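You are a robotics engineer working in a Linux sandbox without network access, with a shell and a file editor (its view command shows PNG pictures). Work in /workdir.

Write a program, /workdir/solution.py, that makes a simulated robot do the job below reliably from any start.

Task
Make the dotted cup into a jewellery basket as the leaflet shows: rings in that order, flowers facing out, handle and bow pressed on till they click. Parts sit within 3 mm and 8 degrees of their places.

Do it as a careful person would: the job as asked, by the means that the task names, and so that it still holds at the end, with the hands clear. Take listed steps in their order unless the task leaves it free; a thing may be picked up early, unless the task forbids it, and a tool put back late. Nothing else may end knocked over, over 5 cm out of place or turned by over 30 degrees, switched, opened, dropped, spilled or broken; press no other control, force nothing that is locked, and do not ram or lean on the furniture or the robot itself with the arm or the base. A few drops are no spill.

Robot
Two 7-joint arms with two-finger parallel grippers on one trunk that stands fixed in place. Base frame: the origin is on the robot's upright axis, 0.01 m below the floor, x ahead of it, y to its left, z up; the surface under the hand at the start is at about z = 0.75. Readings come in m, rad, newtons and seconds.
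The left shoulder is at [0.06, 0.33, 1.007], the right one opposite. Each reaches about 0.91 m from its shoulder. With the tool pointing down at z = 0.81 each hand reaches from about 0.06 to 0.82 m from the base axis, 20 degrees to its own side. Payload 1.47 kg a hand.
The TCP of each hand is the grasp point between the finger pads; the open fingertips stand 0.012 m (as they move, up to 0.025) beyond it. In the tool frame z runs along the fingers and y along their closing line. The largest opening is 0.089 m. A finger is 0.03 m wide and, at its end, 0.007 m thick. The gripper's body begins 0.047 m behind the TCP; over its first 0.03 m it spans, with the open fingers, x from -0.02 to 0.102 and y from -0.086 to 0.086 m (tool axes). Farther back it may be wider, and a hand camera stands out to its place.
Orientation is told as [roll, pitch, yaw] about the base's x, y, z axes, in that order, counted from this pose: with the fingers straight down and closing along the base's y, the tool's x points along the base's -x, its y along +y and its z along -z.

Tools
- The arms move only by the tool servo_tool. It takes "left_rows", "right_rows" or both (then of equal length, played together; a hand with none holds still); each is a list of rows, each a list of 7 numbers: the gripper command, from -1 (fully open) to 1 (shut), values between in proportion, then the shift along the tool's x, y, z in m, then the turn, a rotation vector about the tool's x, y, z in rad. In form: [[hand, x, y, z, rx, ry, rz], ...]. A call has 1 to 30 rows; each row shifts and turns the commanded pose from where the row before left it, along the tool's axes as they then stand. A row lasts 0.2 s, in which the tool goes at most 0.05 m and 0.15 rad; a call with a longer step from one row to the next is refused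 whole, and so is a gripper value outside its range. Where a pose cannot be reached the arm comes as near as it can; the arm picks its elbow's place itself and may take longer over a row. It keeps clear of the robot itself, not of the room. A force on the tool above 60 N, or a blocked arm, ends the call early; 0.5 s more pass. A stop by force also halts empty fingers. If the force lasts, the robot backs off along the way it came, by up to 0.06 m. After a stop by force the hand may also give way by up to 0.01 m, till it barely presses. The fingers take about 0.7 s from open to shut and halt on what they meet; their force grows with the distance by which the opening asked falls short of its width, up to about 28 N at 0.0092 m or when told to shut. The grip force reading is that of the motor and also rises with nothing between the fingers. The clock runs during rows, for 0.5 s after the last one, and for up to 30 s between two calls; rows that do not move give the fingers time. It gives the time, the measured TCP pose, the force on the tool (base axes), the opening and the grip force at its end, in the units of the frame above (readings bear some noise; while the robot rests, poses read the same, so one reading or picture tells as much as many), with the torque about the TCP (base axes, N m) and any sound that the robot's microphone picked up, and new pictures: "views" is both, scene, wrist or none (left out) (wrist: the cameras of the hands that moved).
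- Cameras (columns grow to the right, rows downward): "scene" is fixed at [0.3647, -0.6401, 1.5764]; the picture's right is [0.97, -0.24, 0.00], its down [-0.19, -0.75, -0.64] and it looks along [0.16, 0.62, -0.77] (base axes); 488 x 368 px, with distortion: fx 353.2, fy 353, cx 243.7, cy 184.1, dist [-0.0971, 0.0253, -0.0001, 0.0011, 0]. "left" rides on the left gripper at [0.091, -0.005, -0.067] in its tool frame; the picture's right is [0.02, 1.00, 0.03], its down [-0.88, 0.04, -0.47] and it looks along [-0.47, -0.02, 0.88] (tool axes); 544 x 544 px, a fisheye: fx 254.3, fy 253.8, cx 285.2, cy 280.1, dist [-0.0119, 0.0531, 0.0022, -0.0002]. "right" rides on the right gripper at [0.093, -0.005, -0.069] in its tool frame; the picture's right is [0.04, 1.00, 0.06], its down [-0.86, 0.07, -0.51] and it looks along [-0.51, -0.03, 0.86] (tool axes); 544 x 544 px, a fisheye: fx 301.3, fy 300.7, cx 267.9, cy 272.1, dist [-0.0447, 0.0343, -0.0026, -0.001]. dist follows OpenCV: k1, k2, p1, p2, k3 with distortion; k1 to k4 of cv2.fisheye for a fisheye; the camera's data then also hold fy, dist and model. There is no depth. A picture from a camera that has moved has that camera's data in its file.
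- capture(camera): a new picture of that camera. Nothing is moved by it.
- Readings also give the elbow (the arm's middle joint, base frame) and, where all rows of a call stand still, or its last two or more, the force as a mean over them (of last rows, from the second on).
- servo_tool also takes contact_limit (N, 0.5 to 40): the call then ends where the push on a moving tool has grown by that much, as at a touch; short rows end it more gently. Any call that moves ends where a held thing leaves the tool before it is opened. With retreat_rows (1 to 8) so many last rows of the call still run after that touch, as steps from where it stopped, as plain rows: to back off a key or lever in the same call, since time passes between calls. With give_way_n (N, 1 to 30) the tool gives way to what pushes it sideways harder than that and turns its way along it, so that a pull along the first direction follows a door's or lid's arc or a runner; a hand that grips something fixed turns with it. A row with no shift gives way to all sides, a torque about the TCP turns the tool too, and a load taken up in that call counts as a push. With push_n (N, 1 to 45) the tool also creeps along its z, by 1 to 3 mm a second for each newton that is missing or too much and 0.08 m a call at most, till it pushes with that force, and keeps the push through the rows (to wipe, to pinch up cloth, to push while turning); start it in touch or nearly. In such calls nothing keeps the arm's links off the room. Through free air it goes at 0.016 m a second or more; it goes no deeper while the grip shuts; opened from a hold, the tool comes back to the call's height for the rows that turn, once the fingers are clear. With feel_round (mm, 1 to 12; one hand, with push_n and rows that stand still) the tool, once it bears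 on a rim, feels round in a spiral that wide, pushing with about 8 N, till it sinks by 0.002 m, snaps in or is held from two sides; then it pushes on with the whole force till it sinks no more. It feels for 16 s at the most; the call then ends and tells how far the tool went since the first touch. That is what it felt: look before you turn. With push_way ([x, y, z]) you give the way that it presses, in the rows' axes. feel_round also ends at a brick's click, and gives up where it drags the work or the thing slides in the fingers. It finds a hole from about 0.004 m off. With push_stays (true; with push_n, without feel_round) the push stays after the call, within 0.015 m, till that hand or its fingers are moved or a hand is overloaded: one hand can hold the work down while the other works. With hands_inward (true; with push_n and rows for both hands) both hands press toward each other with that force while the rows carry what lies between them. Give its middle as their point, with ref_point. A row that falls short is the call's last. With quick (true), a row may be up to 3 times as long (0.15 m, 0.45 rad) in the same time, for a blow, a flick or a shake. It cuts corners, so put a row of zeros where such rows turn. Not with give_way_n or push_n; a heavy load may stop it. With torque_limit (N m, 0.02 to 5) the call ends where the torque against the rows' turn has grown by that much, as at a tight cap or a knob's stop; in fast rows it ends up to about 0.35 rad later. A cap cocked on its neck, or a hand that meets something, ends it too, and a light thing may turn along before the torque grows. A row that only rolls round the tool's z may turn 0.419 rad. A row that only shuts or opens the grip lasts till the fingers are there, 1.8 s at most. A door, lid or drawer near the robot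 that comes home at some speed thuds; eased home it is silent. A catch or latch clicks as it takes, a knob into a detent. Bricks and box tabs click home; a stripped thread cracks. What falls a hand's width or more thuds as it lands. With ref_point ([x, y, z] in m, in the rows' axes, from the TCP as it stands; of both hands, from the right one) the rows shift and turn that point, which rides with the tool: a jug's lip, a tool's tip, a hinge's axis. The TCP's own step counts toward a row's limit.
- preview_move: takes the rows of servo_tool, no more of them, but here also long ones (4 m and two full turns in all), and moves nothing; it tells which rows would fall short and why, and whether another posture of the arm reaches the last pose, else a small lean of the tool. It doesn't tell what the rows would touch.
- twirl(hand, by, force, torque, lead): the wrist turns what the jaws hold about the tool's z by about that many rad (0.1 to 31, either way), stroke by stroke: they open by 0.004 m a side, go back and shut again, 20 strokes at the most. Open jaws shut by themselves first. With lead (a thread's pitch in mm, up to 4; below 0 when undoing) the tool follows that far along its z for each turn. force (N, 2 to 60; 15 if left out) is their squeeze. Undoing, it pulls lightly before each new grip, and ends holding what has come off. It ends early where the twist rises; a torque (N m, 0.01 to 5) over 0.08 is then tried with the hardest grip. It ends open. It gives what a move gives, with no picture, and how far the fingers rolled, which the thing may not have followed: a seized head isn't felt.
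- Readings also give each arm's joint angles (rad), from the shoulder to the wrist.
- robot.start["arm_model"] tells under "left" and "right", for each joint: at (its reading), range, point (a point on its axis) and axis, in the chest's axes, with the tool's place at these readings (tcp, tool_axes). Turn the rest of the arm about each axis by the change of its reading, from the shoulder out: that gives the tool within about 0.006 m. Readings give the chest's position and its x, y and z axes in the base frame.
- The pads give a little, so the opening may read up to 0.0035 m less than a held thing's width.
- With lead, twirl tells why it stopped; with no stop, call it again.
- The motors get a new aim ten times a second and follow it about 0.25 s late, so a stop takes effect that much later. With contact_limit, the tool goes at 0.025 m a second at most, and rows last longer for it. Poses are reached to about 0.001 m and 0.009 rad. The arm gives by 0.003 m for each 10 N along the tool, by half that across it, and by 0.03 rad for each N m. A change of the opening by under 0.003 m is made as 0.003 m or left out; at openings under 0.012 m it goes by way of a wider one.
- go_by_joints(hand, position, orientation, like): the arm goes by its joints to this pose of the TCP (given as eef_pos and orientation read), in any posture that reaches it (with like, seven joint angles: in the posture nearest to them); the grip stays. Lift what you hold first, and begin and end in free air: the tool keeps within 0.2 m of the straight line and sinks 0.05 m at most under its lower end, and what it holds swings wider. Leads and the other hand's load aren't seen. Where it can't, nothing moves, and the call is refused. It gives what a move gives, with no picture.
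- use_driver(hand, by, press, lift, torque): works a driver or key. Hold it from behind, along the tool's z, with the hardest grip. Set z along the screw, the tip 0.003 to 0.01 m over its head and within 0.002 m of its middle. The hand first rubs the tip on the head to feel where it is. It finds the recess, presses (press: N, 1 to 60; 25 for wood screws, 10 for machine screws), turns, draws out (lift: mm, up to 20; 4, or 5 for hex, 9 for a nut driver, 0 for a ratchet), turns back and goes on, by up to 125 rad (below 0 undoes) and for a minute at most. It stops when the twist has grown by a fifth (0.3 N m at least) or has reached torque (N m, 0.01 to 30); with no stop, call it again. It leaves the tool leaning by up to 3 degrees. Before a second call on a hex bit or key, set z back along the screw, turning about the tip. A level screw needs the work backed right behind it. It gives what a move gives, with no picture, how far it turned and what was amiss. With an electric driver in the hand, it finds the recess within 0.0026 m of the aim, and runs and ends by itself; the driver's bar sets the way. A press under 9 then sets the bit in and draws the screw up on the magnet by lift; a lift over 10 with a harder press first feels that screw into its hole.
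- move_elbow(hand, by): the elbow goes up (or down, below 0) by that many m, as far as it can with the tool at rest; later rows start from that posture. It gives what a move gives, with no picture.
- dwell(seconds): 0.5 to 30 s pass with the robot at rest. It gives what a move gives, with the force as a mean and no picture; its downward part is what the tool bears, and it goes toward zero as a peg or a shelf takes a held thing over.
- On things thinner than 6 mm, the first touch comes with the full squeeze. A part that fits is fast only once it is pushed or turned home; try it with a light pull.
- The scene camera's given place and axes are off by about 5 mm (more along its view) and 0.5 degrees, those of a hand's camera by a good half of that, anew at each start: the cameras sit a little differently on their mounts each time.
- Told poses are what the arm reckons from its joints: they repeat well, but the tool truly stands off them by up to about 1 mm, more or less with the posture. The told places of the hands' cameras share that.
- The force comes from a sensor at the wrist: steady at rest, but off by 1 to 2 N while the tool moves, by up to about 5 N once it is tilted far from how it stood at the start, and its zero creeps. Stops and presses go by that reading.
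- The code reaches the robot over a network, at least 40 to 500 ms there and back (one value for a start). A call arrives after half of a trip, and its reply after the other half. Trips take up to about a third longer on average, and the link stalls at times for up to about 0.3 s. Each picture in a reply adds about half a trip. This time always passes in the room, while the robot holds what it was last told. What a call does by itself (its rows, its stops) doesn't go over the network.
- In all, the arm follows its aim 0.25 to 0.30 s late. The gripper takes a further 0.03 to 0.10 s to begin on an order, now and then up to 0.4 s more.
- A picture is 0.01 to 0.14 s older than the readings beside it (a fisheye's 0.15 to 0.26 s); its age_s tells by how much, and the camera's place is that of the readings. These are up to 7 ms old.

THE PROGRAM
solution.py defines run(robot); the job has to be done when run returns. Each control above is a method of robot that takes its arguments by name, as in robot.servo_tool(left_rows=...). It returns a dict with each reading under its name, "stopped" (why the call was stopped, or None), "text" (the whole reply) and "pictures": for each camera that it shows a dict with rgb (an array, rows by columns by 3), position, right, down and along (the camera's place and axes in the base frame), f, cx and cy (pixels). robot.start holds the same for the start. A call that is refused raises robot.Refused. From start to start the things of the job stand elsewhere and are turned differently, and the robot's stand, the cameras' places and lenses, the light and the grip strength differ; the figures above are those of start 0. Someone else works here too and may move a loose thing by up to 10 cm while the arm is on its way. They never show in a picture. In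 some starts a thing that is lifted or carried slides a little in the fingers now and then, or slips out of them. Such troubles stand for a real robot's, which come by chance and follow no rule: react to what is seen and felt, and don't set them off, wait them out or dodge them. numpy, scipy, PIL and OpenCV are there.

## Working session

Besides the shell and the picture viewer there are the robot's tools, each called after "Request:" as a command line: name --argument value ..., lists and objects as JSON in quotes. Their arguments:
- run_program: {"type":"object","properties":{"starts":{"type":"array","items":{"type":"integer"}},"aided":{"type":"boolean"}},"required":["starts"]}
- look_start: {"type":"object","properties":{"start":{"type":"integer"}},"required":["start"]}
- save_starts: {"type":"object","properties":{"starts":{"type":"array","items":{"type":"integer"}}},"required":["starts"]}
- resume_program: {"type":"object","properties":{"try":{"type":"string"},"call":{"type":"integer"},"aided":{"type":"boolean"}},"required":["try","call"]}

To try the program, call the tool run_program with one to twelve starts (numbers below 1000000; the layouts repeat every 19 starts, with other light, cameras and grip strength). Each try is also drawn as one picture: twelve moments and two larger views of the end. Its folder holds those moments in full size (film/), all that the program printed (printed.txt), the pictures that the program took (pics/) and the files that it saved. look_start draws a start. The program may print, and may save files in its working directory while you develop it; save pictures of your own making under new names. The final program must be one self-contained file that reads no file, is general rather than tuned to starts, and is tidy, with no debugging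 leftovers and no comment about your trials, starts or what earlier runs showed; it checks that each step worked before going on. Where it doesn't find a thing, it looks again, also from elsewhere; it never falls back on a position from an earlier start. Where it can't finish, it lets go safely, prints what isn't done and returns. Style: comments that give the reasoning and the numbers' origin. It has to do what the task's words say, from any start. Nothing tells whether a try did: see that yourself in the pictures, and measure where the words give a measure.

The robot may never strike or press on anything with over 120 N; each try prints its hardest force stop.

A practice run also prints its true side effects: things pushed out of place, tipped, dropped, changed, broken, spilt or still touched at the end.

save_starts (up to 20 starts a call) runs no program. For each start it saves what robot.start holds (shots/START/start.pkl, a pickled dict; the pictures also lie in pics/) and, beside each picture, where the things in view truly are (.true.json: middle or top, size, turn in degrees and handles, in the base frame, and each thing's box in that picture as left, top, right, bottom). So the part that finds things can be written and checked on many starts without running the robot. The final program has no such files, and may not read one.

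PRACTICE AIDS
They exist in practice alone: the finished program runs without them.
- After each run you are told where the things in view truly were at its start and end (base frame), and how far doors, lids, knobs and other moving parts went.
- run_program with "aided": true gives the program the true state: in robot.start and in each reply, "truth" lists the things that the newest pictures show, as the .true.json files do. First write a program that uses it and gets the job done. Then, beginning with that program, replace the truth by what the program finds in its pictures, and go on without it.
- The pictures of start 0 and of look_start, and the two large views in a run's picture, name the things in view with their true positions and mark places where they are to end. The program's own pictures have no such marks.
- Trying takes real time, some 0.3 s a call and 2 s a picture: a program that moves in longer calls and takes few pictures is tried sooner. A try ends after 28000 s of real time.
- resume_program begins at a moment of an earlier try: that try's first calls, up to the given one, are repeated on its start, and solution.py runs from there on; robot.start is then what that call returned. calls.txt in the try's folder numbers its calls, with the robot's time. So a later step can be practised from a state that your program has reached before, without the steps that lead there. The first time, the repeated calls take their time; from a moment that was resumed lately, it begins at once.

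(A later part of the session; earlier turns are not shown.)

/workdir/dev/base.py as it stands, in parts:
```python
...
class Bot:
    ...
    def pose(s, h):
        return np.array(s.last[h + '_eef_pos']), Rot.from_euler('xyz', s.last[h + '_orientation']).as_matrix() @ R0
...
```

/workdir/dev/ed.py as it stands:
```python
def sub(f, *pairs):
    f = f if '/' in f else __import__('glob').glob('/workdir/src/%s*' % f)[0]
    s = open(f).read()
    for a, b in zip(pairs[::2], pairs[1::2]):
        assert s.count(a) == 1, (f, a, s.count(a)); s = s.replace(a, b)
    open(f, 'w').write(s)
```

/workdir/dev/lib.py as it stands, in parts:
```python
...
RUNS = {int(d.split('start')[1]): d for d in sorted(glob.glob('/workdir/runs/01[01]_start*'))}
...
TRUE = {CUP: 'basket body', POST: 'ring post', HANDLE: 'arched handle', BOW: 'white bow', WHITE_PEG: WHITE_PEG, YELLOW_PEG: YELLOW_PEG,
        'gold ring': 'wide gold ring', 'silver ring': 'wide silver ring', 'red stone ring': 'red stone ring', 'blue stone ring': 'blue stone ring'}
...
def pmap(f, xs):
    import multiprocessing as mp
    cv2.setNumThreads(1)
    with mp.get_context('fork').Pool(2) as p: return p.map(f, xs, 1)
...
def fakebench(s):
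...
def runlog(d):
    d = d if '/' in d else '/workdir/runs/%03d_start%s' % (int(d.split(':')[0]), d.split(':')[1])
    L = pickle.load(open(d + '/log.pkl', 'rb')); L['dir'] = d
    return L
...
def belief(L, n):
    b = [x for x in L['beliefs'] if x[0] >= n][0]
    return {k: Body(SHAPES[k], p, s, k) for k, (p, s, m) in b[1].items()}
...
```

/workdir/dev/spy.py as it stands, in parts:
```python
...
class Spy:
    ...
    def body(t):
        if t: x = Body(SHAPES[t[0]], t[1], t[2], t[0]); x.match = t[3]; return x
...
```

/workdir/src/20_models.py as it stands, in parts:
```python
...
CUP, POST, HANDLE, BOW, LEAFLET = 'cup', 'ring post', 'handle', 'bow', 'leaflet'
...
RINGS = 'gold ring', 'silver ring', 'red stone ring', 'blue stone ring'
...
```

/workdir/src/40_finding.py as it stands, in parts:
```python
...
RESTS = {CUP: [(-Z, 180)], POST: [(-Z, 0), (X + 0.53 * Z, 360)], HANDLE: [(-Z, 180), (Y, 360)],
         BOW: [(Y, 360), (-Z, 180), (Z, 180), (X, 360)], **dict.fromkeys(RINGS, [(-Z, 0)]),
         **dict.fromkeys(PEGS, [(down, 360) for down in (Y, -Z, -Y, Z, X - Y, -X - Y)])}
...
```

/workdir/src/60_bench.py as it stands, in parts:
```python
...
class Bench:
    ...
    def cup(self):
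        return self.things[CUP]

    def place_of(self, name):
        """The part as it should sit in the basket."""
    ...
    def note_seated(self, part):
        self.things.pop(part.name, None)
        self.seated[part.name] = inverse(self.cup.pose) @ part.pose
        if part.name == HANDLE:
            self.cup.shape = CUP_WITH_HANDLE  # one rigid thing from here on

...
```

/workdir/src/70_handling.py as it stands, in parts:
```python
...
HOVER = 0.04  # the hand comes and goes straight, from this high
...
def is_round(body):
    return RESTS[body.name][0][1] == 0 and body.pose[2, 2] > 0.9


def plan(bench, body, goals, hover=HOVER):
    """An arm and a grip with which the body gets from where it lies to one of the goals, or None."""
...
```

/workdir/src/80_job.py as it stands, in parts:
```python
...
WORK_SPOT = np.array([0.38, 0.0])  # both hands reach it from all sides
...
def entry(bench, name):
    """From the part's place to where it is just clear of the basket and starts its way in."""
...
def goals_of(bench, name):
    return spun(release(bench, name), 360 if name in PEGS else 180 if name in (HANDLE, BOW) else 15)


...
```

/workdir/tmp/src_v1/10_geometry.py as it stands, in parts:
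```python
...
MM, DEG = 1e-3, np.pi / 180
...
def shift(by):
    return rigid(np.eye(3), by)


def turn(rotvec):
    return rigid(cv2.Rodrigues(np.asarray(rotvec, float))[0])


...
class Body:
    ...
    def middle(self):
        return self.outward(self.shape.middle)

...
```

```bash
cd /workdir && for f in lib.py spy.py full.py resume.py p1.py flow.py rel.py build.sh; do echo "#### $f"; cat dev/$f; done
```

```text
#### lib.py
import os; os.environ["OMP_NUM_THREADS"]=os.environ["OPENBLAS_NUM_THREADS"]="1"
import glob, sys, json, pickle, time
for _f in sorted(glob.glob('/workdir/src/[0-9]*.py')):
    exec(compile(open(_f).read().replace('    return shares\n', '    fit.last = dict(locals()); return shares\n').replace('        found = []\n', '        found = []; fit.seen = []\n').replace('                found.append((rows,', '                fit.seen.append((body, body.inward(points), pull @ body.pose[:3, :3] * body.size, view)); found.append((rows,'), _f, 'exec'))
from PIL import Image, ImageDraw
sys.path.insert(0, '/workdir/dev')
from cam import load, tile, plane
np.set_printoptions(precision=4, suppress=True, linewidth=170)
def overlay(view, bodies, others=(), zoom=None, pad=14, label='', px=450, centre=None, draw=True):
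    uvs = []
    for b in bodies:
        o = view.outline(b, [x for x in list(bodies) + list(others) if x is not b])
        uvs.append(o[1])
    allp = np.vstack([view.project(b.outward(b.shape.corners)) for b in (centre or bodies)])
    allp = np.clip(allp, 0, 543)
    lo, hi = allp.min(0) - pad, allp.max(0) + pad
    c = (lo + hi) / 2; half = max(hi - lo) / 2
    z = px / (2 * half)
    M = np.array([[z, 0, px / 2 - z * c[0]], [0, z, px / 2 - z * c[1]]])
    im = cv2.warpAffine(view.raw, M, (px, px), flags=cv2.INTER_CUBIC)
    im = Image.fromarray(im); d = ImageDraw.Draw(im)
    if draw:
        for uv, col in zip(uvs, itertools.cycle([(0, 255, 0), (255, 0, 255), (0, 255, 255), (0, 0, 255)])):
            for u, v in uv @ M[:, :2].T + M[:, 2]:
                d.rectangle([round(u), round(v), round(u) + (px > 300), round(v) + (px > 300)], fill=col)
    d.text((3, 3), label, fill=(0, 255, 0))
    return im
R0=np.diag([-1.,1,-1])
def toolpose(st,h): return rigid(Rotation.from_euler('xyz',st[h+'_orientation']).as_matrix()@R0,st[h+'_eef_pos'])
def logview(e,fix=np.eye(4)):
    h=e['hand']
    return View(e['pic'],fix,[Body(hand_shape(round(e['state'][h+'_gripper_width']/MM,1)),toolpose(e['state'],h))])
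def show(T): return '%s mm %s deg'%(np.round(T[:3,3]*1000,2),np.round(rotvec(T)/DEG,2))

from scipy.spatial import cKDTree
def refine(theta, cases, free=None, rounds=5, sigma=1.0, reaches=(2, 1.5, 1)):
    """cases: dict(views, loose, build={body: fn(theta)}, kw). Joint least squares over the model's numbers."""
    keys = list(free or theta); t0 = dict(theta)
    for it in range(rounds):
        H = np.eye(len(keys)) / sigma ** 2; g = np.array([(t0[k] - theta[k]) / sigma ** 2 for k in keys]); sc = []; rms = []
        cache = {}
        def shape(fn, k):
            if (fn, k) not in cache:
                th = dict(theta)
                if k: th[k] += 0.05
                sh = fn(th); e = sh.edges
                cache[fn, k] = sh, cKDTree(np.c_[e[:, 0], e[:, 4] * 0.02])
            return cache[fn, k]
        for c in cases:
            for b, fn in c['build'].items(): b.shape = shape(fn, None)[0]
            sc.append(fit(c['views'], c['loose'], reaches=reaches, **c.get('kw', {})).max())
            L = fit.last; J = []
            for body, pts, pull, view in fit.seen:
                j = np.zeros((len(pts), len(keys)))
                if body in c['build']:
                    e0 = body.shape.edges; e0 = e0[cKDTree(e0[:, 0]).query(pts)[1]]
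                    for i, k in enumerate(keys):
                        sh, tree = shape(c['build'][body], k)
                        e = sh.edges[tree.query(np.c_[e0[:, 0], e0[:, 4] * 0.02])[1]]
                        d = e[:, 0] - e0[:, 0]; t = unit(e[:, 1]); d -= t * (d * t).sum(1, keepdims=True)
                        d[np.linalg.norm(d, axis=1) > 0.25 * MM] = 0
                        j[:, i] = (d * pull).sum(1) / 0.05
                J.append(j)
            J = np.vstack(J); A = L['rows']; w = L['trust']; r = L['gaps'] - A @ L['step']
            K = np.linalg.solve((A.T * w) @ A + np.eye(A.shape[1]), (A.T * w) @ J)
            H += (J.T * w) @ J - ((J.T * w) @ A) @ K; g += J.T @ (w * r); rms.append(np.sqrt((w * r * r).sum() / w.sum()))
        d = np.linalg.solve(H, g)
        for k, x in zip(keys, d): theta[k] += float(np.clip(x, -0.7, 0.7))
    print('share %.3f rms %.3f' % (np.mean(sc), np.mean(rms)), ', '.join('%s=%.2f(%.2f)' % (k, theta[k], s) for k, s in zip(keys, np.sqrt(np.diag(np.linalg.inv(H))))))
    return theta
def picview(f, fix, w=88.8):
    import os
    pic = load(f); h = 'left' if 'left' in os.path.basename(f) else 'right'
    s = int(f.split('_start')[1].split('/')[0]); st = pickle.load(open(f'/workdir/shots/{s}/start.pkl', 'rb'))
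    mount = inverse(toolpose(st, h)) @ View(st['pictures'][h]).pose
    return View(pic, fix, [Body(hand_shape(w), View(pic).pose @ inverse(mount))])

RUNS = {int(d.split('start')[1]): d for d in sorted(glob.glob('/workdir/runs/01[01]_start*'))}
def loadrun(d):
    d = RUNS.get(d, d); L = pickle.load(open(d + '/log.pkl', 'rb'))
    for e in L['log']: e['pic']['rgb'] = cv2.imdecode(e['pic']['rgb'], 1)
    return L
def views_of(L, *tags):
    out = []
    for e in L['log']:
        if e['tag'] in tags:
            v = logview(e, L['fix'][e['hand']]); v.e = e; out.append(v)
    return out
TRUE = {CUP: 'basket body', POST: 'ring post', HANDLE: 'arched handle', BOW: 'white bow', WHITE_PEG: WHITE_PEG, YELLOW_PEG: YELLOW_PEG,
        'gold ring': 'wide gold ring', 'silver ring': 'wide silver ring', 'red stone ring': 'red stone ring', 'blue stone ring': 'blue stone ring'}
def loadfixed(s):
    L = loadrun(s); L['fix'] = pickle.load(open('/workdir/tmp/fixes.pkl', 'rb'))[s]
    t = [e for e in L['log'] if e['tag'] == 'survey'][-1]['truth']; L['truth'] = t
    L['table'] = t['basket body']['foot_top_z'][0]; L['size'] = t['trim board']['size'][1] / 0.26
    return L
def pmap(f, xs):
    import multiprocessing as mp
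    cv2.setNumThreads(1)
    with mp.get_context('fork').Pool(2) as p: return p.map(f, xs, 1)
def truebody(n, t, size, table):
    b = Body(SHAPES[n], turn(Z * t['yaw'] * DEG) @ turn(X * t['tilt'] * DEG) @ turn(Z * np.pi * (n in (*PEGS, BOW))), 1 if n == LEAFLET else size, n)
    b.pose = shift(np.r_[t['centre'][:2], max(t['foot_top_z'][0], table)] - np.r_[b.middle[:2], b.bottom]) @ b.pose
    return b
def fakebench(s):
    L = loadfixed(s)
    class R: start = pickle.load(open('/workdir/shots/0/start.pkl', 'rb'))
    b = Bench(R); b.readings = dict(R.start, **[e for e in L['log'] if e['tag'] == 'home'][-1]['state']); b.table, b.size = L['table'], L['size']
    for n, m in {**TRUE, LEAFLET: 'jewellery basket leaflet', RING_BOARD: RING_BOARD, TRIM_BOARD: TRIM_BOARD}.items():
        b.things[n] = truebody(n, L['truth'][m], b.size, b.table)
    for n in (POST, BOW, *PEGS, *RINGS):
        x = b.things[n]; h = x.bottom - b.table
        if abs(L['truth'][TRUE[n]]['tilt'] - 99) > 3: x.pose = shift(Z * (min(np.array([0, 5, 13]) * MM * b.size, key=lambda k: abs(k - h)) - h)) @ x.pose
        else: x.pose = shift(Z * 0.003) @ x.pose
    return b
def setarm(b, a, q):
    T = a.forward(q)[0]; b.readings[a.name + '_joint angles'] = q; b.readings[a.name + '_eef_pos'] = T[:3, 3]
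    b.readings[a.name + '_orientation'] = Rotation.from_matrix((T @ FINGERS_DOWN)[:3, :3]).as_euler('xyz')
def runlog(d):
    d = d if '/' in d else '/workdir/runs/%03d_start%s' % (int(d.split(':')[0]), d.split(':')[1])
    L = pickle.load(open(d + '/log.pkl', 'rb')); L['dir'] = d
    return L
def runview(L, e):
    fs = [f for f in sorted(glob.glob(L['dir'] + '/pics/*.png'), key=lambda f: int(os.path.basename(f).split('_')[0])) if int(os.path.basename(f).split('_')[0])]
    fs = fs[len(fs) - len(L['log']):]; f = fs[[x is e for x in L['log']].index(True)]; assert e['hand'] in f
    e['pic']['rgb'] = np.array(Image.open(f).convert('RGB'))
    v = logview(e, L['fix'][e['hand']]); o = 'left' if e['hand'] == 'right' else 'right'
    v.screens.append(Body(hand_shape(round(e['state'][o + '_gripper_width'] / MM, 1)), toolpose(e['state'], o))); v.e = e
    return v
def belief(L, n):
    b = [x for x in L['beliefs'] if x[0] >= n][0]
    return {k: Body(SHAPES[k], p, s, k) for k, (p, s, m) in b[1].items()}
def benchat(L, n):
    class R: start = pickle.load(open('/workdir/shots/0/start.pkl', 'rb'))
    b = Bench(R); b.readings = dict(R.start, **[c for c in L['calls'] if c[0] <= n][-1][5]); B = belief(L, n)
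    S = [x for x in L['beliefs'] if x[0] >= n][0]
    if len(S) > 3: return thaw(b, S[3])
    b.table = [x for x in L['beliefs'] if x[0] >= n][0][2]; b.size = [x for k, x in B.items() if k != LEAFLET][0].size; b.things = dict(B)
    for a in b.arms:
        a.aim = a.tool; a.fix = L['fix'][a.name]
        for k, x in B.items():
            if a.opening < 0.05 and k not in (LEAFLET, *BOARDS) and x.distance(carry(a.tool, [Z * 0.018]))[0] < 0.012 and b.readings[a.name + '_finger_force'] > 8:
                a.held, a.grasp, a.width = b.things.pop(k), inverse(x.pose) @ a.tool, a.opening; a.command = 1; break
    for k, x in list(b.things.items()):
        if k != CUP and CUP in b.things and np.linalg.norm((x.middle - b.cup.middle)[:2]) < 0.05: b.seated[k] = inverse(b.cup.pose) @ b.things.pop(k).pose
    return b
exec(open('/workdir/dev/spy.py').read())
def NOTE(*a): print(*[np.round(x, 2) if isinstance(x, (float, np.ndarray, np.floating)) else x for x in a])
#### spy.py


# ======== development only: records what the program saw
import pickle, time, traceback, sys
NOTES = []
def NOTE(*a):
    NOTES.append('%d: ' % Spy.me.n + ' '.join(str(np.round(x, 2)) if isinstance(x, (float, np.ndarray, np.floating)) else str(x) for x in a))
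class Spy:
    def __init__(self, robot):
        self._r = robot; self.start = robot.start; self.Refused = robot.Refused; Spy.me = self; self.bench = None
        self.log = []; self.calls = []; self.truth = {}; self.state = robot.start; self.note(robot.start); self.tag = ''; self.n = 0; self.beliefs = []
    def note(self, rep):
        for t in rep.get('truth') or []:
            if isinstance(t, dict): self.truth[t['name']] = t
    def believe(self):
        b = self.bench
        if b:
            try: self.beliefs.append((self.n, {x.name: (x.pose, x.size, x.match) for x in b.standing() + b.left.load() + b.right.load() if x.name}, b.table, freeze(b)))
            except KeyError: pass
    def __getattr__(self, name):
        def call(**kw):
            self.believe(); self.n += 1
            f = sys._getframe(1); st = []
            while f and f.f_code.co_name != 'run': st.append(f.f_code.co_name); f = f.f_back
            where = '/'.join(x for x in st[::-1] if x[0] != '<' and x not in ('call', 'view'))
            try: rep = getattr(self._r, name)(**kw); self.note(rep)
            except self.Refused as e:
                self.n -= 1; NOTE('REFUSED', where, name, str(e), {k: np.round(v, 2).tolist() for k, v in kw.items() if k in ('like', 'position')}); raise
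            if name == 'capture':
                pic = dict(rep['pictures'][kw['camera']]); pic['rgb'] = None
                self.log.append(dict(tag=self.tag, where=where, n=self.n, hand=kw['camera'], pic=pic, state={k: v for k, v in self.state.items() if k not in ('pictures', 'truth')}, truth=dict(self.truth)))
            elif name != 'preview_move':
                self.state = rep; self.calls.append((self.n, self.tag, where, name, kw, {k: v for k, v in rep.items() if k not in ('pictures', 'truth')}))
            return rep
        return call
    def dump(self, **extra):
        self.believe(); open('notes.txt', 'w').write('\n'.join(NOTES) + '\n')
        pickle.dump(dict(log=self.log, calls=self.calls, beliefs=self.beliefs, **extra), open('log.pkl', 'wb'))

def freeze(b):
    body = lambda x: x and (x.name, x.pose, x.size, x.match)
    return dict(things={k: body(x) for k, x in b.things.items()}, seated=dict(b.seated), table=b.table, size=b.size, heaps=[h.shape.corners for h in b.heaps],
                arms={a.name: dict(aim=a.aim, command=a.command, held=body(a.held), grasp=a.grasp, width=a.width, fix=a.fix) for a in b.arms})
def thaw(b, S):
    def body(t):
        if t: x = Body(SHAPES[t[0]], t[1], t[2], t[0]); x.match = t[3]; return x
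    b.things = {k: body(t) for k, t in S['things'].items()}; b.seated = dict(S['seated']); b.table, b.size = S['table'], S['size']; b.surveys = 1
    b.heaps = [Body(Shape([Piece(c / MM)], gap=0.02), np.eye(4)) for c in S['heaps']]
    for a in b.arms:
        a.__dict__.update(S['arms'][a.name]); a.held = body(a.held); a.finger_views = [None]
    return b
def restore(robot):
    import base64
    n, S, state = pickle.loads(base64.b64decode(STATE))
    pics = {h: robot.capture(camera=h)['pictures'][h] for h in ('left', 'right')}
    spy = Spy(robot); spy.start = spy.state = dict(state, pictures=pics); spy.n = n + 2
    spy.bench = thaw(Bench(spy), S)
    return spy, spy.bench
def session(robot, body):
    if 'STATE' in globals(): spy, b = restore(robot)
    else: spy = Spy(robot); b = spy.bench = Bench(spy)
    try: body(b)
    except Exception: traceback.print_exc(limit=-3)
    print(spy.state['time'], spy.n, round(time.process_time()))
    spy.dump(fix={a.name: a.fix for a in b.arms})
def TAG(t): Spy.me.tag = t
#### full.py
def run(robot):
    def body(b):
        try: make_basket(b)
        finally: draw_back(b, True)
    session(robot, body)
#### resume.py
# usage: resume.py RUN:START n extra.py
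exec(open('/workdir/dev/lib.py').read())
import base64
L=runlog(sys.argv[1]); n=int(sys.argv[2]); b=benchat(L,n)
state=[c for c in L['calls'] if c[0]<=n][-1][5]
open('/workdir/tmp/state.py','w').write('STATE = %r\n'%base64.b64encode(pickle.dumps((n,freeze(b),state))))
print(list(b.things), list(b.seated), [a.held and a.held.name for a in b.arms])
os.system('/workdir/dev/build.sh dev/spy.py tmp/state.py '+sys.argv[3])
#### p1.py
exec(open('/workdir/dev/lib.py').read())
names=[n for n in (CUP,POST,*RINGS,*PEGS,HANDLE,BOW) if len(sys.argv)<2 or any(n.startswith(k) for k in sys.argv[1].split(','))]
import signal; signal.signal(signal.SIGALRM,lambda *a:1/0)
def one(s):
    b=fakebench(s); out='%2d '%s
    for n in (CUP,POST,*RINGS,*PEGS,HANDLE,BOW):
        t=time.process_time()
        if n==CUP:
            goals=[shift(np.r_[WORK_SPOT,b.table])@turn(-Z*90*DEG)]; hover=HOVER
        else:
            h,pose,entry=seat(b,n); host=host_body(b,h); hover=entry[2]+0.02
            goals=spun(host.pose@pose,360 if n in PEGS else 180 if n in (HANDLE,BOW) else 15)
        if n in names:
            signal.alarm(25)
            try: w=plan(b,b.things[n],goals,hover)
            except ZeroDivisionError: w=None
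            signal.alarm(0)
            out+='%s:%s(%.0fs) '%(n[:3],'%s%+d %.1f %.0f'%(w.arm.name[0],w.bend,w.grip.cost,w.grip.width/MM) if w else '------',time.process_time()-t)
        if n==CUP: b.cup.pose=goals[0]
        else: b.things.pop(n); b.seated[n]=inverse(b.cup.pose)@goals[0]
    print(out,flush=True)
pmap(one,sorted({s%19:s for s in RUNS}.values()))
#### flow.py
# usage: flow.py RUN:START : compact sequence of phases
exec(open('/workdir/dev/lib.py').read())
L=runlog(sys.argv[1]); last=None; out=[]
skip={'session','body','persist','install','travel','go_by_joints','go','line','settle','rise','jaws','look_at','close_ups','park','open_up','tour','sight_fingers','run','job','make_basket'}
for n,tag,where,name,kw,r in L['calls']:
    w=[x for x in where.split('/') if x not in skip]; k=(tag,'/'.join(w[:2]))
    if k!=last: out.append(('\n[%s] '%tag[:8] if not last or last[0]!=tag else '')+'%d:%s'%(n,k[1])); last=k
    if r['stopped'] and 'as was asked' not in r['stopped']: out.append('<%d %s>'%(n,r['stopped'][:70]))
    for l in r['text'].split('\n'):
        if 'heard' in l: out.append('<%d %s>'%(n,l[:14]))
print(' '.join(out))
#### rel.py
# usage: rel.py RUN:START  : true poses of parts relative to the cup, whenever they change
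exec(open('/workdir/dev/lib.py').read())
L=runlog(sys.argv[1]); last={}; size=[x for k,x in L['beliefs'][-1][1].items() if k!=LEAFLET][0][1]
for e in L['log']:
    T=e['truth']; c=T.get('basket body')
    if not c: continue
    C=shift(np.r_[c['centre'][:2],c['foot_top_z'][0]])@turn(Z*c['yaw']*DEG)
    for n,m in TRUE.items():
        t=T.get(m)
        if not t or (len(sys.argv)>2 and not any(n.startswith(k) for k in sys.argv[2].split(','))): continue
        p=carry(inverse(C),t['centre'])/MM/size
        v=np.r_[p,wrap((t['yaw']-c['yaw'])*DEG)/DEG,t['tilt']] if n!=CUP else np.r_[np.array(c['centre'])/MM,c['yaw'],c['tilt']]
        if (n==CUP or np.hypot(*p[:2])<60) and (n not in last or np.abs(v-last[n]).max()>0.6):
            last[n]=v; print(e['n'],e['where'].split('/')[-1][:8],n[:8],np.round(v,1))
#### build.sh
#!/bin/bash
cd /workdir; cat src/[0-9]*.py "$@" > solution.py; python3 -m py_compile solution.py && wc -l solution.py
```

```bash
cd /workdir && python3 - <<'E'
exec(open('dev/ed.py').read())
sub('70', "    return RESTS[body.name][0][1] == 0 and body.pose[2, 2] > 0.9", "    return bool(RESTS[body.name][0][1] == 0 and body.pose[2, 2] > 0.9)")
E
cat > dev/p1.py <<'E'
exec(open('/workdir/dev/lib.py').read())
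names=[n for n in (CUP,POST,*RINGS,*PEGS,HANDLE,BOW) if len(sys.argv)<2 or any(n.startswith(k) for k in sys.argv[1].split(','))]
import signal; signal.signal(signal.SIGALRM,lambda *a:1/0)
def one(s):
    b=fakebench(s); out='%2d '%s
    for n in (CUP,POST,*RINGS,*PEGS,HANDLE,BOW):
        t=time.process_time()
        if n==CUP:
            goals=[shift(np.r_[WORK_SPOT,b.table])@turn(-Z*90*DEG)]; hover=HOVER
        else:
            hover=entry(b,n)[2]+0.015; goals=goals_of(b,n)
        if n in names:
            signal.alarm(25)
            try: w=plan(b,b.things[n],goals,hover)
            except ZeroDivisionError: w=None
            signal.alarm(0)
            out+='%s:%s(%.0fs) '%(n[:3],'%s %.1f %.0f'%(w.arm.name[0],w.grip.cost,w.grip.width/MM) if w else '------',time.process_time()-t)
        if n==CUP: b.cup.pose=goals[0]
        else: b.note_seated(b.place_of(n))
    print(out,flush=True)
pmap(one,sorted({s%19:s for s in RUNS}.values())[:int(os.environ.get('N',99))])
E
N=4 timeout 500 python3 dev/p1.py
cat > dev/rn.py <<'E'
exec(open('/workdir/dev/lib.py').read())
for d in sorted(glob.glob('/workdir/runs/%03d_start*'%int(sys.argv[1]))):
    L=runlog(d); B=belief(L,L['beliefs'][-1][0]); T=L['log'][-1]['truth']
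    print(d[-8:], ' '.join('%s %.1f'%(n[:4],np.linalg.norm(B[n].middle[:2]-np.array(T[TRUE[n]]['centre'][:2]))/MM) for n in TRUE if n in B))
E
python3 dev/rn.py 17; cat runs/017_start3/notes.txt | tail -30; cat runs/017_start3/printed.txt | tail
```

```text
 1 cup:l 0.0 5(0s) rin:l 0.1 13(0s) gol:l 0.0 21(0s) sil:l 0.0 21(0s) red:l 0.0 21(0s) blu:l 0.0 21(0s) whi:r 0.5 7(0s) yel:r 1.9 7(0s) han:r 0.0 4(0s) bow:------(0s) 
 2 cup:r 0.0 5(0s) rin:l 0.1 14(0s) gol:l 0.0 22(0s) sil:l 0.0 22(0s) red:l 0.0 22(0s) blu:l 0.0 22(0s) whi:r 1.6 8(0s) yel:r 1.6 8(0s) han:r 0.0 5(0s) bow:r 2.9 46(0s) 
 4 cup:r 0.0 5(0s) rin:l 0.0 15(0s) gol:l 0.0 24(0s) sil:l 0.0 24(0s) red:l 0.0 24(0s) blu:l 0.0 24(0s) whi:r 1.4 8(0s) yel:r 1.6 8(0s) han:r 0.0 5(0s) bow:r 2.5 49(0s) 
 6 cup:l 0.0 5(0s) rin:l 0.0 13(0s) gol:l 0.0 21(0s) sil:l 0.0 21(0s) red:l 0.0 21(0s) blu:l 0.0 21(0s) whi:r 0.5 7(0s) yel:------(0s) han:r 0.1 4(0s) bow:------(0s) 
_start10 cup 0.6 ring 0.5 hand 1.0 bow 0.9 whit 1.1 yell 0.7 gold 0.3 silv 0.3 red  0.5 blue 0.3
_start14 cup 0.6 ring 0.7 hand 1.6 bow 2.3 whit 1.6 yell 1.2 gold 0.3 silv 0.1 red  0.3 blue 0.3
_start16 cup 0.7 ring 0.4 hand 0.9 bow 1.0 whit 1.2 yell 1.3 gold 0.5 silv 0.4 red  0.1 blue 0.5
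7_start3 cup 0.2 ring 0.4 hand 0.9 bow 1.4 whit 1.7 yell 1.2 gold 0.4 silv 0.3 red  0.5 blue 0.5
7_start5 cup 0.7 ring 1.8 hand 2.5 bow 2.0 whit 1.6 yell 2.8 gold 1.3 silv 1.2 red  1.5 blue 1.5
7_start8 cup 0.7 ring 0.6 hand 2.0 bow 3.0 whit 2.6 yell 2.6 gold 0.9 silv 1.0 red  0.4 blue 0.5
60: locate leaflet 0.94 [ 0.92 -0.33  0.87]
60: locate cup 0.63 [ 0.72 -0.24  0.76]
60: locate ring board 0.73 [0.73 0.05 0.74]
60: locate trim board 0.75 [ 0.59 -0.55  0.75]
60: locate ring post 0.81 [ 0.79 -0.05  0.76]
60: locate handle 0.84 [ 0.63 -0.52  0.79]
60: locate gold ring 0.72 [0.72 0.06 0.75]
60: locate silver ring 0.8 [ 0.71 -0.02  0.75]
60: locate red stone ring 0.8 [0.65 0.07 0.75]
60: locate blue stone ring 0.81 [0.63 0.   0.75]
60: locate bow 0.63 [ 0.51 -0.56  0.74]
60: locate yellow flower peg 0.69 [ 0.61 -0.5   0.74]
60: locate white flower peg 0.63 [ 0.44 -0.48  0.75]
78: inspect cup 0.8 [ 0.72 -0.24  0.76]
82: take cup 0.68 [ 0.51  0.55 -0.01]
86: take cup 0.66 [0.32 0.7  0.09]
92: load cup 0.74 False [ 0.35 -0.58 -1.26] [ 0.69  0.87 -1.12]
96: load cup 0.76 False [ 0.02 -0.39 -0.31] [ 0.08 -0.13  0.05]
153: inspect gold ring 0.9 [0.72 0.06 0.75]
167: inspect silver ring 0.84 [ 0.71 -0.02  0.75]
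180: inspect red stone ring 0.89 [0.65 0.07 0.75]
191: inspect blue stone ring 0.89 [ 0.63 -0.    0.75]
204: inspect ring post 0.91 [ 0.79 -0.05  0.76]
  File "solution.py", line 1661, in pick_up
    way = plan(bench, bench.things[name], goals_of(bench, name), hover)
  File "solution.py", line 1475, in plan
    for grip in grips(body, goals[0]) for arm in arms]
                ~~~~~^^^^^^^^^^^^^^^^
  File "solution.py", line 1431, in grips
    tilts, sides = (0, 12, -12, 24, -24, 35, -35, 45, -45, 55, -55), (1, -1)[is_round(body):]
                                                                     ~~~~~~~^^^^^^^^^^^^^^^^^
TypeError: slice indices must be integers or None or have an __index__ method
345.4 207 60
```

```bash
cd /workdir && dev/build.sh dev/spy.py dev/full.py
```

```text
1957 solution.py
```

Request:
run_program --starts '[3,10]' --aided true

```text
start 3: the program ran to its end; ended at 1168 s after 680 calls; force stops 0; side effects: none; picture: runs/018_start3/film.png
truly, at the start (base frame, m): basket body middle [0.717, -0.238, 0.761], turned -97.0 degrees; ring post middle [0.794, -0.046, 0.764], turned 109.0 degrees; wide gold ring middle [0.722, 0.056, 0.75], turned 70.0 degrees; blue stone ring middle [0.706, -0.016, 0.75], turned 86.0 degrees; red stone ring middle [0.65, 0.073, 0.75], turned 119.0 degrees; wide silver ring middle [0.633, 0.0, 0.75], turned 138.0 degrees; white flower peg middle [0.441, -0.481, 0.75], turned 130.0 degrees; yellow flower peg middle [0.606, -0.504, 0.745], turned 54.0 degrees; arched handle middle [0.631, -0.52, 0.79], turned -110.0 degrees; white bow middle [0.51, -0.561, 0.745], turned -99.0 degrees; trim board middle [0.588, -0.549, 0.748], turned -110.0 degrees; ring board middle [0.733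, 0.054, 0.743], turned -103.0 degrees
truly, at the end (base frame, m): basket body middle [0.38, 0.002, 0.761], turned -87.0 degrees; ring post middle [0.38, 0.003, 0.764], turned -85.0 degrees; red stone ring middle [0.38, 0.004, 0.759], turned 74.0 degrees; wide silver ring middle [0.38, 0.004, 0.765], turned 108.0 degrees; white flower peg middle [0.337, 0.002, 0.787], turned -91.0 degrees; yellow flower peg middle [0.606, -0.504, 0.745], turned 54.0 degrees; arched handle middle [0.629, -0.519, 0.79], turned -110.0 degrees; white bow middle [0.51, -0.561, 0.745], turned -99.0 degrees; trim board middle [0.588, -0.549, 0.748], turned -110.0 degrees
Setback: the fingers did not close on the white flower peg as they should.
Setback: the fingers did not close on the white flower peg as they should.
Setback: no hand can take the yellow flower peg as it lies.
Setback: no hand can take the yellow flower peg as it lies.
Setback: no hand can take the yellow flower peg as it lies.
Setback: no hand can take the yellow flower peg as it lies.
Setback: no hand can take the yellow flower peg as it lies.
Traceback (most recent call last):
  File "solution.py", line 1797, in install
    arm = next((arm for arm in bench.arms if arm.held), None) or pick_up(bench, name, hover)
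                                                                 ~~~~~~~^^^^^^^^^^^^^^^^^^^^
  File "solution.py", line 1665, in pick_up
    lay_ready(bench, bench.things[name], goals_of(bench, name), hover)
    ~~~~~~~~~^^^^^^^^^^^^^^^^^^^^^^^^^^^^^^^^^^^^^^^^^^^^^^^^^^^^^^^^^
  File "solution.py", line 1651, in lay_ready
    raise Setback(f'no hand can take the {body.name} as it lies')
<run_path>.Setback: no hand can take the yellow flower peg as it lies
1168.0 680 162

start 10: the program ran to its end; ended at 1188 s after 769 calls; force stops 0; side effects: none; picture: runs/018_start10/film.png
truly, at the start (base frame, m): basket body middle [0.722, 0.083, 0.763], turned -76.0 degrees; ring post middle [0.839, 0.26, 0.767], turned 60.0 degrees; wide gold ring middle [0.737, 0.194, 0.754], turned 77.0 degrees; blue stone ring middle [0.666, 0.199, 0.754], turned -78.0 degrees; red stone ring middle [0.742, 0.264, 0.754], turned -44.0 degrees; wide silver ring middle [0.671, 0.269, 0.754], turned -17.0 degrees; white flower peg middle [0.573, -0.278, 0.746], turned -32.0 degrees; yellow flower peg middle [0.666, -0.138, 0.748], turned 163.0 degrees; arched handle middle [0.748, -0.143, 0.791], turned -91.0 degrees; white bow middle [0.738, -0.256, 0.748], turned -15.0 degrees; ring board middle [0.752, 0.264, 0.747], turned -94.0 degrees; trim board middle [0.714, -0.182, 0.751], turned -91.0 degrees
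truly, at the end (base frame, m): basket body middle [0.381, 0.0, 0.763], turned -88.0 degrees; ring post middle [0.38, -0.001, 0.767], turned -90.0 degrees; blue stone ring middle [0.381, -0.001, 0.756], turned -122.0 degrees; red stone ring middle [0.379, 0.0, 0.762], turned -103.0 degrees; wide silver ring middle [0.379, 0.001, 0.768], turned -72.0 degrees; white flower peg middle [0.34, -0.001, 0.789], turned -90.0 degrees; yellow flower peg middle [0.422, 0.001, 0.789], turned 91.0 degrees; arched handle middle [0.381, 0.0, 0.814], turned -88.0 degrees; white bow middle [0.381, 0.0, 0.863], turned -88.0 degrees
1187.9 769 115
```

View /workdir/runs/018_start10/film.png

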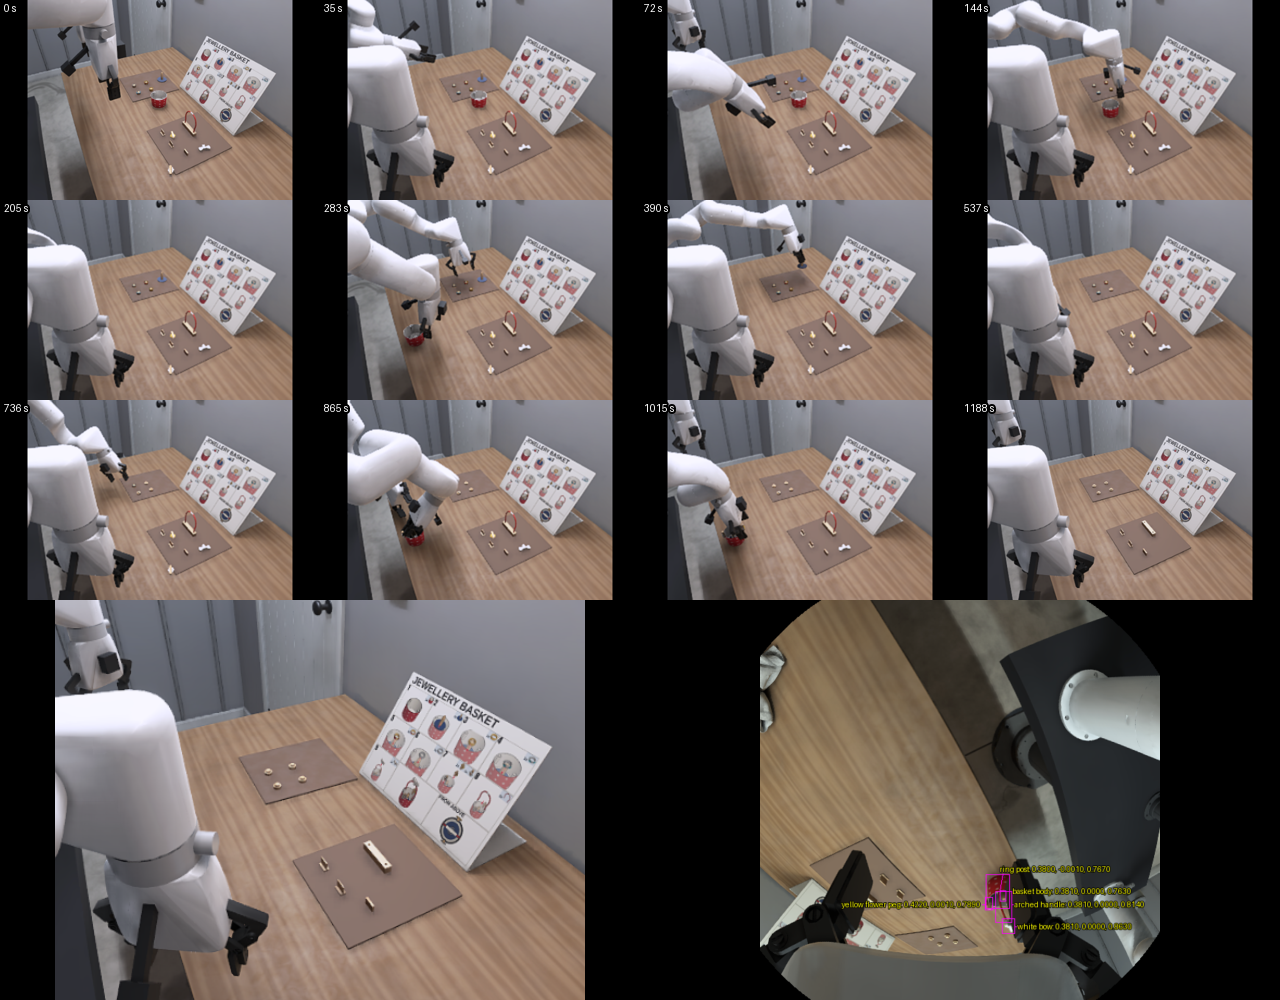

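```bash
cd /workdir && sed -n '24,200p' runs/018_start10/notes.txt | cut -c1-130 | grep -v "take\|review cup\|inspect" ; python3 dev/rel.py 18:10
```

```text
235: load ring post 0.82 False [ 0.01 -0.15  0.38] [-0.22 -0.57 -0.49]
244: load ring post 0.85 False [-0.09 -0.18  0.21] [-0.32 -0.33 -0.08]
244: align ring post [  7.19   0.4  -14.85] 0.43
248: load ring post 0.78 False [-0.05 -0.23  0.46] [0.23 0.24 0.6 ]
248: align ring post [ 0.03 -0.17  0.15] 0.37
251: insert ring post 0.24 False
258: review ring post 0.75 [-1.76  1.46  4.51] [-0.34 -0.06  0.  ]
258: sits ring post 0.74 [-0.28  0.17 -0.18]
272: review ring post 0.87 [-1.03  2.17  4.52] [ 0.12 -0.    0.  ]
299: review ring post 0.91 [ 0.36 -0.16  4.38] [0.1  0.09 0.  ]
326: load gold ring 0.63 False [-1.05 -0.1   0.88] [ 0.27 -1.4  -0.02]
334: review ring post 0.8 [-0.26 -0.48  4.34] [-0.41 -0.05 -0.  ]
334: load gold ring 0.67 False [-0.1   0.25 -0.1 ] [ 0.3 -0.3 -0. ]
334: align gold ring [ -1.24   0.74 -15.38] 0.39
338: review ring post 0.83 [-0.5  -0.64  4.16] [-0.38  0.02  0.  ]
338: load gold ring 0.71 False [ 0.04 -0.19 -0.22] [-0.09 -0.31 -0.06]
338: align gold ring [-0.23  0.66 -0.49] 0.36
342: review ring post 0.83 [-0.44 -0.64  4.26] [-0.27 -0.21  0.  ]
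342: load gold ring 0.72 False [-0.37 -0.11  0.39] [0.11 0.46 0.03]
342: align gold ring [0.18 0.12 0.22] 0.99
345: insert gold ring 0.0 False
352: review ring post 0.83 [-0.83 -0.84  3.8 ] [-0.19 -0.07  0.  ]
352: sits gold ring 0.6 [-0.37  2.83  0.24]
383: load blue stone ring 0.76 False [-0.12 -0.22  0.2 ] [-0.24  0.05 -0.01]
390: review ring post 0.78 [-0.49 -0.6   4.14] [-0.4  -0.08  0.  ]
390: load blue stone ring 0.61 False [0.07 0.21 0.04] [ 0.37 -0.39  0.  ]
390: align blue stone ring [  0.95   0.71 -15.11] 0.07
394: review ring post 0.8 [-0.6  -0.61  4.1 ] [-0.33 -0.01  0.  ]
394: load blue stone ring 0.64 False [-0.56 -0.16  0.19] [ 0.43 -0.6  -0.02]
394: align blue stone ring [ 0.1  -0.54 -0.07] 0.53
397: insert blue stone ring 0.0 False
404: review ring post 0.84 [-1.01 -0.85  3.63] [-0.28 -0.09  0.  ]
404: sits blue stone ring 0.7 [ 1.86 -0.33  0.14]
432: load red stone ring 0.7 False [ 0.25 -0.21 -0.48] [ 0.28 -1.46  0.  ]
442: review ring post 0.79 [-0.6  -0.7   3.92] [-0.49 -0.21 -0.  ]
442: load red stone ring 0.73 False [-0.51  0.33  0.69] [ 0.2   1.13 -0.01]
442: align red stone ring [  0.79   0.25 -14.35] 1.26
446: review ring post 0.83 [-0.24 -0.49  4.29] [-0.43 -0.01  0.  ]
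446: load red stone ring 0.71 False [-1.19 -0.16  0.68] [-0.92 -0.79 -0.03]
446: align red stone ring [ 0.3  -0.75  0.06] 0.92
450: review ring post 0.79 [-0.09 -0.61  4.29] [-0.5   0.14 -0.  ]
450: load red stone ring 0.65 False [-0.57 -0.11  0.33] [ 0.1   0.57 -0.01]
450: align red stone ring [-0.02  0.15 -0.12] 1.03
453: insert red stone ring 0.0 False
460: review ring post 0.8 [-0.22 -0.71  4.24] [-0.31 -0.14 -0.  ]
460: sits red stone ring 0.66 [ 0.55 -0.1   0.09]
490: load silver ring 0.71 False [-0.07  0.07  0.14] [-0.25 -0.13  0.  ]
497: review ring post 0.8 [-0.59 -0.6   4.03] [-0.33 -0.07  0.  ]
497: load silver ring 0.62 False [-0.1   0.28  0.29] [ 1.24 -0.28  0.02]
497: align silver ring [  0.6    1.11 -15.08] 1.08
501: review ring post 0.71 [-0.71 -0.41  4.02] [-0.35 -0.06  0.  ]
501: load silver ring 0.71 False [-0.31 -0.3   0.33] [-0.81 -0.19 -0.01]
501: align silver ring [-0.06 -0.07 -0.09] 0.8
503: insert silver ring 0.0 False
510: review ring post 0.81 [-0.95 -0.8   3.72] [-0.18  0.04 -0.  ]
510: sits silver ring 0.57 [0.24 0.29 0.07]
538: load white flower peg 0.76 False [ 0.58 -0.1  -0.33] [ 0.27 -2.23 -1.37]
546: review ring post 0.46 [0.91 0.53 4.64] [ 0.04  0.02 -0.  ]
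546: load white flower peg 0.61 False [ 0.66  0.08 -1.08] [0.17 0.62 0.56]
546: align white flower peg [ -1.39   0.08 -16.08] 1.91
550: review ring post 0.33 [1.1  0.89 4.39] [ 0.03 -0.    0.  ]
550: load white flower peg 0.66 False [ 0.19  0.19 -0.32] [1.08 0.49 0.59]
550: align white flower peg [ 0.24  0.3  -0.4 ] 0.59
552: insert white flower peg 0.0 False
559: review white flower peg 0.67 [  0.63 -34.93  35.41] [-0.38  1.23  0.38]
559: review ring post 0.68 [ 1.12 -0.36  4.85] [-0.46 -0.17  0.  ]
559: sits white flower peg 0.68 [-0.19 -0.04  0.06]
586: load yellow flower peg 0.76 False [-1.2  -0.04  1.71] [ 0.17 -0.58  0.36]
591: load yellow flower peg 0.73 False [-0.49 -0.2   0.59] [0.11 1.61 0.6 ]
627: load yellow flower peg 0.83 False [ 0.25 -0.16 -0.07] [-0.42  0.24  0.33]
635: review white flower peg 0.58 [ -0.17 -35.69  34.62] [-1.82  1.17 -2.56]
635: review ring post 0.4 [ 2.66 -0.3   4.24] [ 0.07 -0.28  0.  ]
635: load yellow flower peg 0.67 False [-0.9  -0.03  0.03] [-0.74 -0.47 -0.65]
635: align yellow flower peg [  2.22   0.22 -15.96] 0.79
639: review white flower peg 0.53 [  0.05 -36.66  35.05] [ 1.55  1.61 -2.65]
639: review ring post -0.03 [-3.05 -6.8   5.11] [-0.51 -0.22  0.  ]
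639: load yellow flower peg 0.62 False [-0.19 -0.15  0.54] [-0.04 -0.28 -0.41]
639: align yellow flower peg [ 0.15 -0.16  0.01] 0.77
641: insert yellow flower peg 0.0 False
648: review yellow flower peg 0.68 [ 1.34 36.57 34.5 ] [ 1.01 -0.37 -3.07]
648: review white flower peg 0.63 [ -0.46 -35.97  34.51] [-1.16  0.98 -2.73]
648: review ring post 0.82 [ 1.16 -0.33  4.52] [-0.02 -0.22  0.  ]
648: sits yellow flower peg 0.68 [-0.47  0.38 -0.06]
661: review yellow flower peg 0.67 [-0.   35.59 34.89] [ 1.15  0.14 -2.13]
661: review white flower peg 0.64 [ -0.57 -35.94  34.85] [-0.03  1.79 -2.56]
661: review ring post 0.88 [ 0.58 -0.37  4.27] [-0.05 -0.35 -0.  ]
690: load handle 0.89 False [-0.59  0.06 -0.48] [ 0.87 -1.25  0.48]
699: review yellow flower peg 0.63 [ 0.26 36.74 35.  ] [ 1.6  -0.53 -2.01]
699: review white flower peg 0.66 [ -0.56 -35.03  35.18] [-1.04  1.55 -1.07]
699: review ring post 0.77 [ 0.86 -0.67  4.66] [-1.3  -0.12  0.  ]
699: load handle 0.85 False [1.45 0.89 0.09] [-0.53  1.46 -0.7 ]
699: align handle [ -1.3   -1.03 -14.24] 2.01
703: review yellow flower peg 0.63 [ 0.1  36.73 34.86] [ 2.11 -0.46  0.53]
703: review white flower peg 0.68 [ -0.66 -35.01  34.9 ] [-1.06  1.84 -0.07]
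703: review ring post 0.79 [ 0.86 -0.72  4.35] [-1.18 -0.12  0.  ]
703: load handle 0.84 False [1.14 0.19 0.24] [-0.33 -0.56 -0.26]
703: align handle [-0.13  0.15 -0.1 ] 0.19
705: insert handle 0.19 True
706: press True 0.0 -0.1
714: review yellow flower peg 0.6 [ 0.08 36.62 34.99] [1.18 0.23 2.23]
714: review white flower peg 0.66 [ -0.82 -34.91  34.9 ] [-1.71  1.56 -0.8 ]
714: review ring post 0.62 [ 1.42 -1.57  4.1 ] [-0.41  0.29  0.  ]
714: sits handle 0.86 [ 0.36  0.15 -0.07]
743: load bow 0.73 False [-1.48 -0.1   1.24] [-0.7  -2.55 -0.12]
750: review yellow flower peg 0.64 [ 0.7  35.91 35.19] [-2.58  0.95 -0.79]
750: review white flower peg 0.69 [ -0.23 -34.97  35.62] [-0.76  1.78 -2.03]
750: review ring post 0.72 [ 0.77 -0.21  4.68] [-0.13 -0.05 -0.  ]
750: load bow 0.68 True [ 2.29 -0.09 -2.43] [ 1.4   0.97 -0.25]
750: align bow [ -2.07  -0.76 -15.23] 1.47
754: review yellow flower peg 0.65 [ 0.74 35.83 35.21] [-3.2   0.79 -0.22]
754: review white flower peg 0.72 [ -0.09 -34.94  35.4 ] [-0.85  2.22 -1.95]
754: review ring post 0.31 [3.89 5.73 4.78] [0.19 0.99 0.  ]
754: load bow 0.69 False [ 0.7   0.7  -0.39] [-0.27  0.51 -0.17]
8 sight_fi cup [722.  83. 763. -76.   0.]
79 close_up cup [655.  40. 763. -76.   0.]
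120 take cup [654.  42. 780. -74.   1.]
123 set_down cup [380.  -1. 780. -90.   1.]
133 close_up cup [379.  -1. 763. -89.   0.]
243 align ring pos [ 1.  -0.  94.2 -2.   0. ]
247 align ring pos [ 1.1  6.9 80.3 -2.   1. ]
257 install ring pos [-1.   2.  28.8 -2.   0. ]
291 close_up ring pos [ 0.   0.  28.8 -2.   0. ]
333 align gold rin [  1.   -0.   75.4 122.    1. ]
337 align gold rin [  1.   -1.   60.5 122.    1. ]
341 align gold rin [  0.    0.   59.5 122.    1. ]
351 install gold rin [ -0.   -1.   11.9 122.    0. ]
389 align blue sto [ -0.   -1.   74.4 -33.    0. ]
393 align blue sto [ -1.   -1.   60.5 -33.    0. ]
403 install blue sto [  1.   -0.   17.9 -34.    0. ]
441 align red ston [ -1.   -2.   74.4 -16.    1. ]
445 align red ston [ -1.   -1.   59.5 -16.    1. ]
449 align red ston [  1.   -0.   59.5 -16.    1. ]
459 install red ston [ -0.   -1.   23.8 -15.    0. ]
496 align silver r [-0.  -1.  75.4 16.   0. ]
500 align silver r [-1.  -1.  60.5 16.   1. ]
509 install silver r [-1.  -2.  29.8 16.   0. ]
545 align white fl [  0.3 -40.7  86.3  -1.    8. ]
549 align white fl [  0.2 -42.7  70.4  -1.    7. ]
558 install cup [380.  -1. 763. -89.   0.]
558 install ring pos [-0.  -1.  28.8 -2.   0. ]
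558 install white fl [ -0.7 -40.7  50.6  -2.    8. ]
558 install red ston [ -0.   -2.   23.8 -15.    0. ]
558 install blue sto [  1.   -1.   17.9 -34.    0. ]
634 align yellow f [ -0.3  39.7  86.3 179.    5. ]
638 align yellow f [  0.7  41.7  70.4 179.    6. ]
647 install cup [380.  -1. 763. -88.   0.]
647 install ring pos [-0.   0.  28.8 -2.   0. ]
647 install white fl [ -1.4 -40.6  50.6  -3.    8. ]
647 install yellow f [  0.4  40.7  50.6 177.    7. ]
647 install red ston [ -0.   -1.   23.8 -16.    0. ]
647 install blue sto [ -0.    0.   17.9 -34.    0. ]
698 align handle [ -1.    1.  113.1   0.    1. ]
699 align handle [ -1.    0.  113.1   0.    1. ]
702 align handle [-1.   0.  99.2  0.   1. ]
713 install handle [-0.   0.  75.4  0.   0. ]
713 install yellow f [ -0.6  40.7  50.6 179.    8. ]
713 install gold rin [ -1.   -1.   11.9 122.    0. ]
713 install red ston [ -1.1  -1.9  23.8 -15.    0. ]
749 align bow [ -0.9   2.  151.8   0.    3. ]
753 align bow [ -0.    0.  136.9   1.    2. ]
764 install cup [381.   0. 763. -88.   0.]
764 install ring pos [ 1.  -1.  28.8 -2.   0. ]
764 install bow [  0.   0. 124.   0.   0.]
764 install white fl [ -0.4 -40.7  50.6  -2.    8. ]
764 install yellow f [  0.4  40.7  50.6 179.    8. ]
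764 install gold rin [ -0.   -1.   11.9 122.    0. ]
764 install red ston [ -0.1  -2.   23.8 -15.    0. ]
764 install blue sto [  1.   -0.   17.9 -34.    0. ]
```

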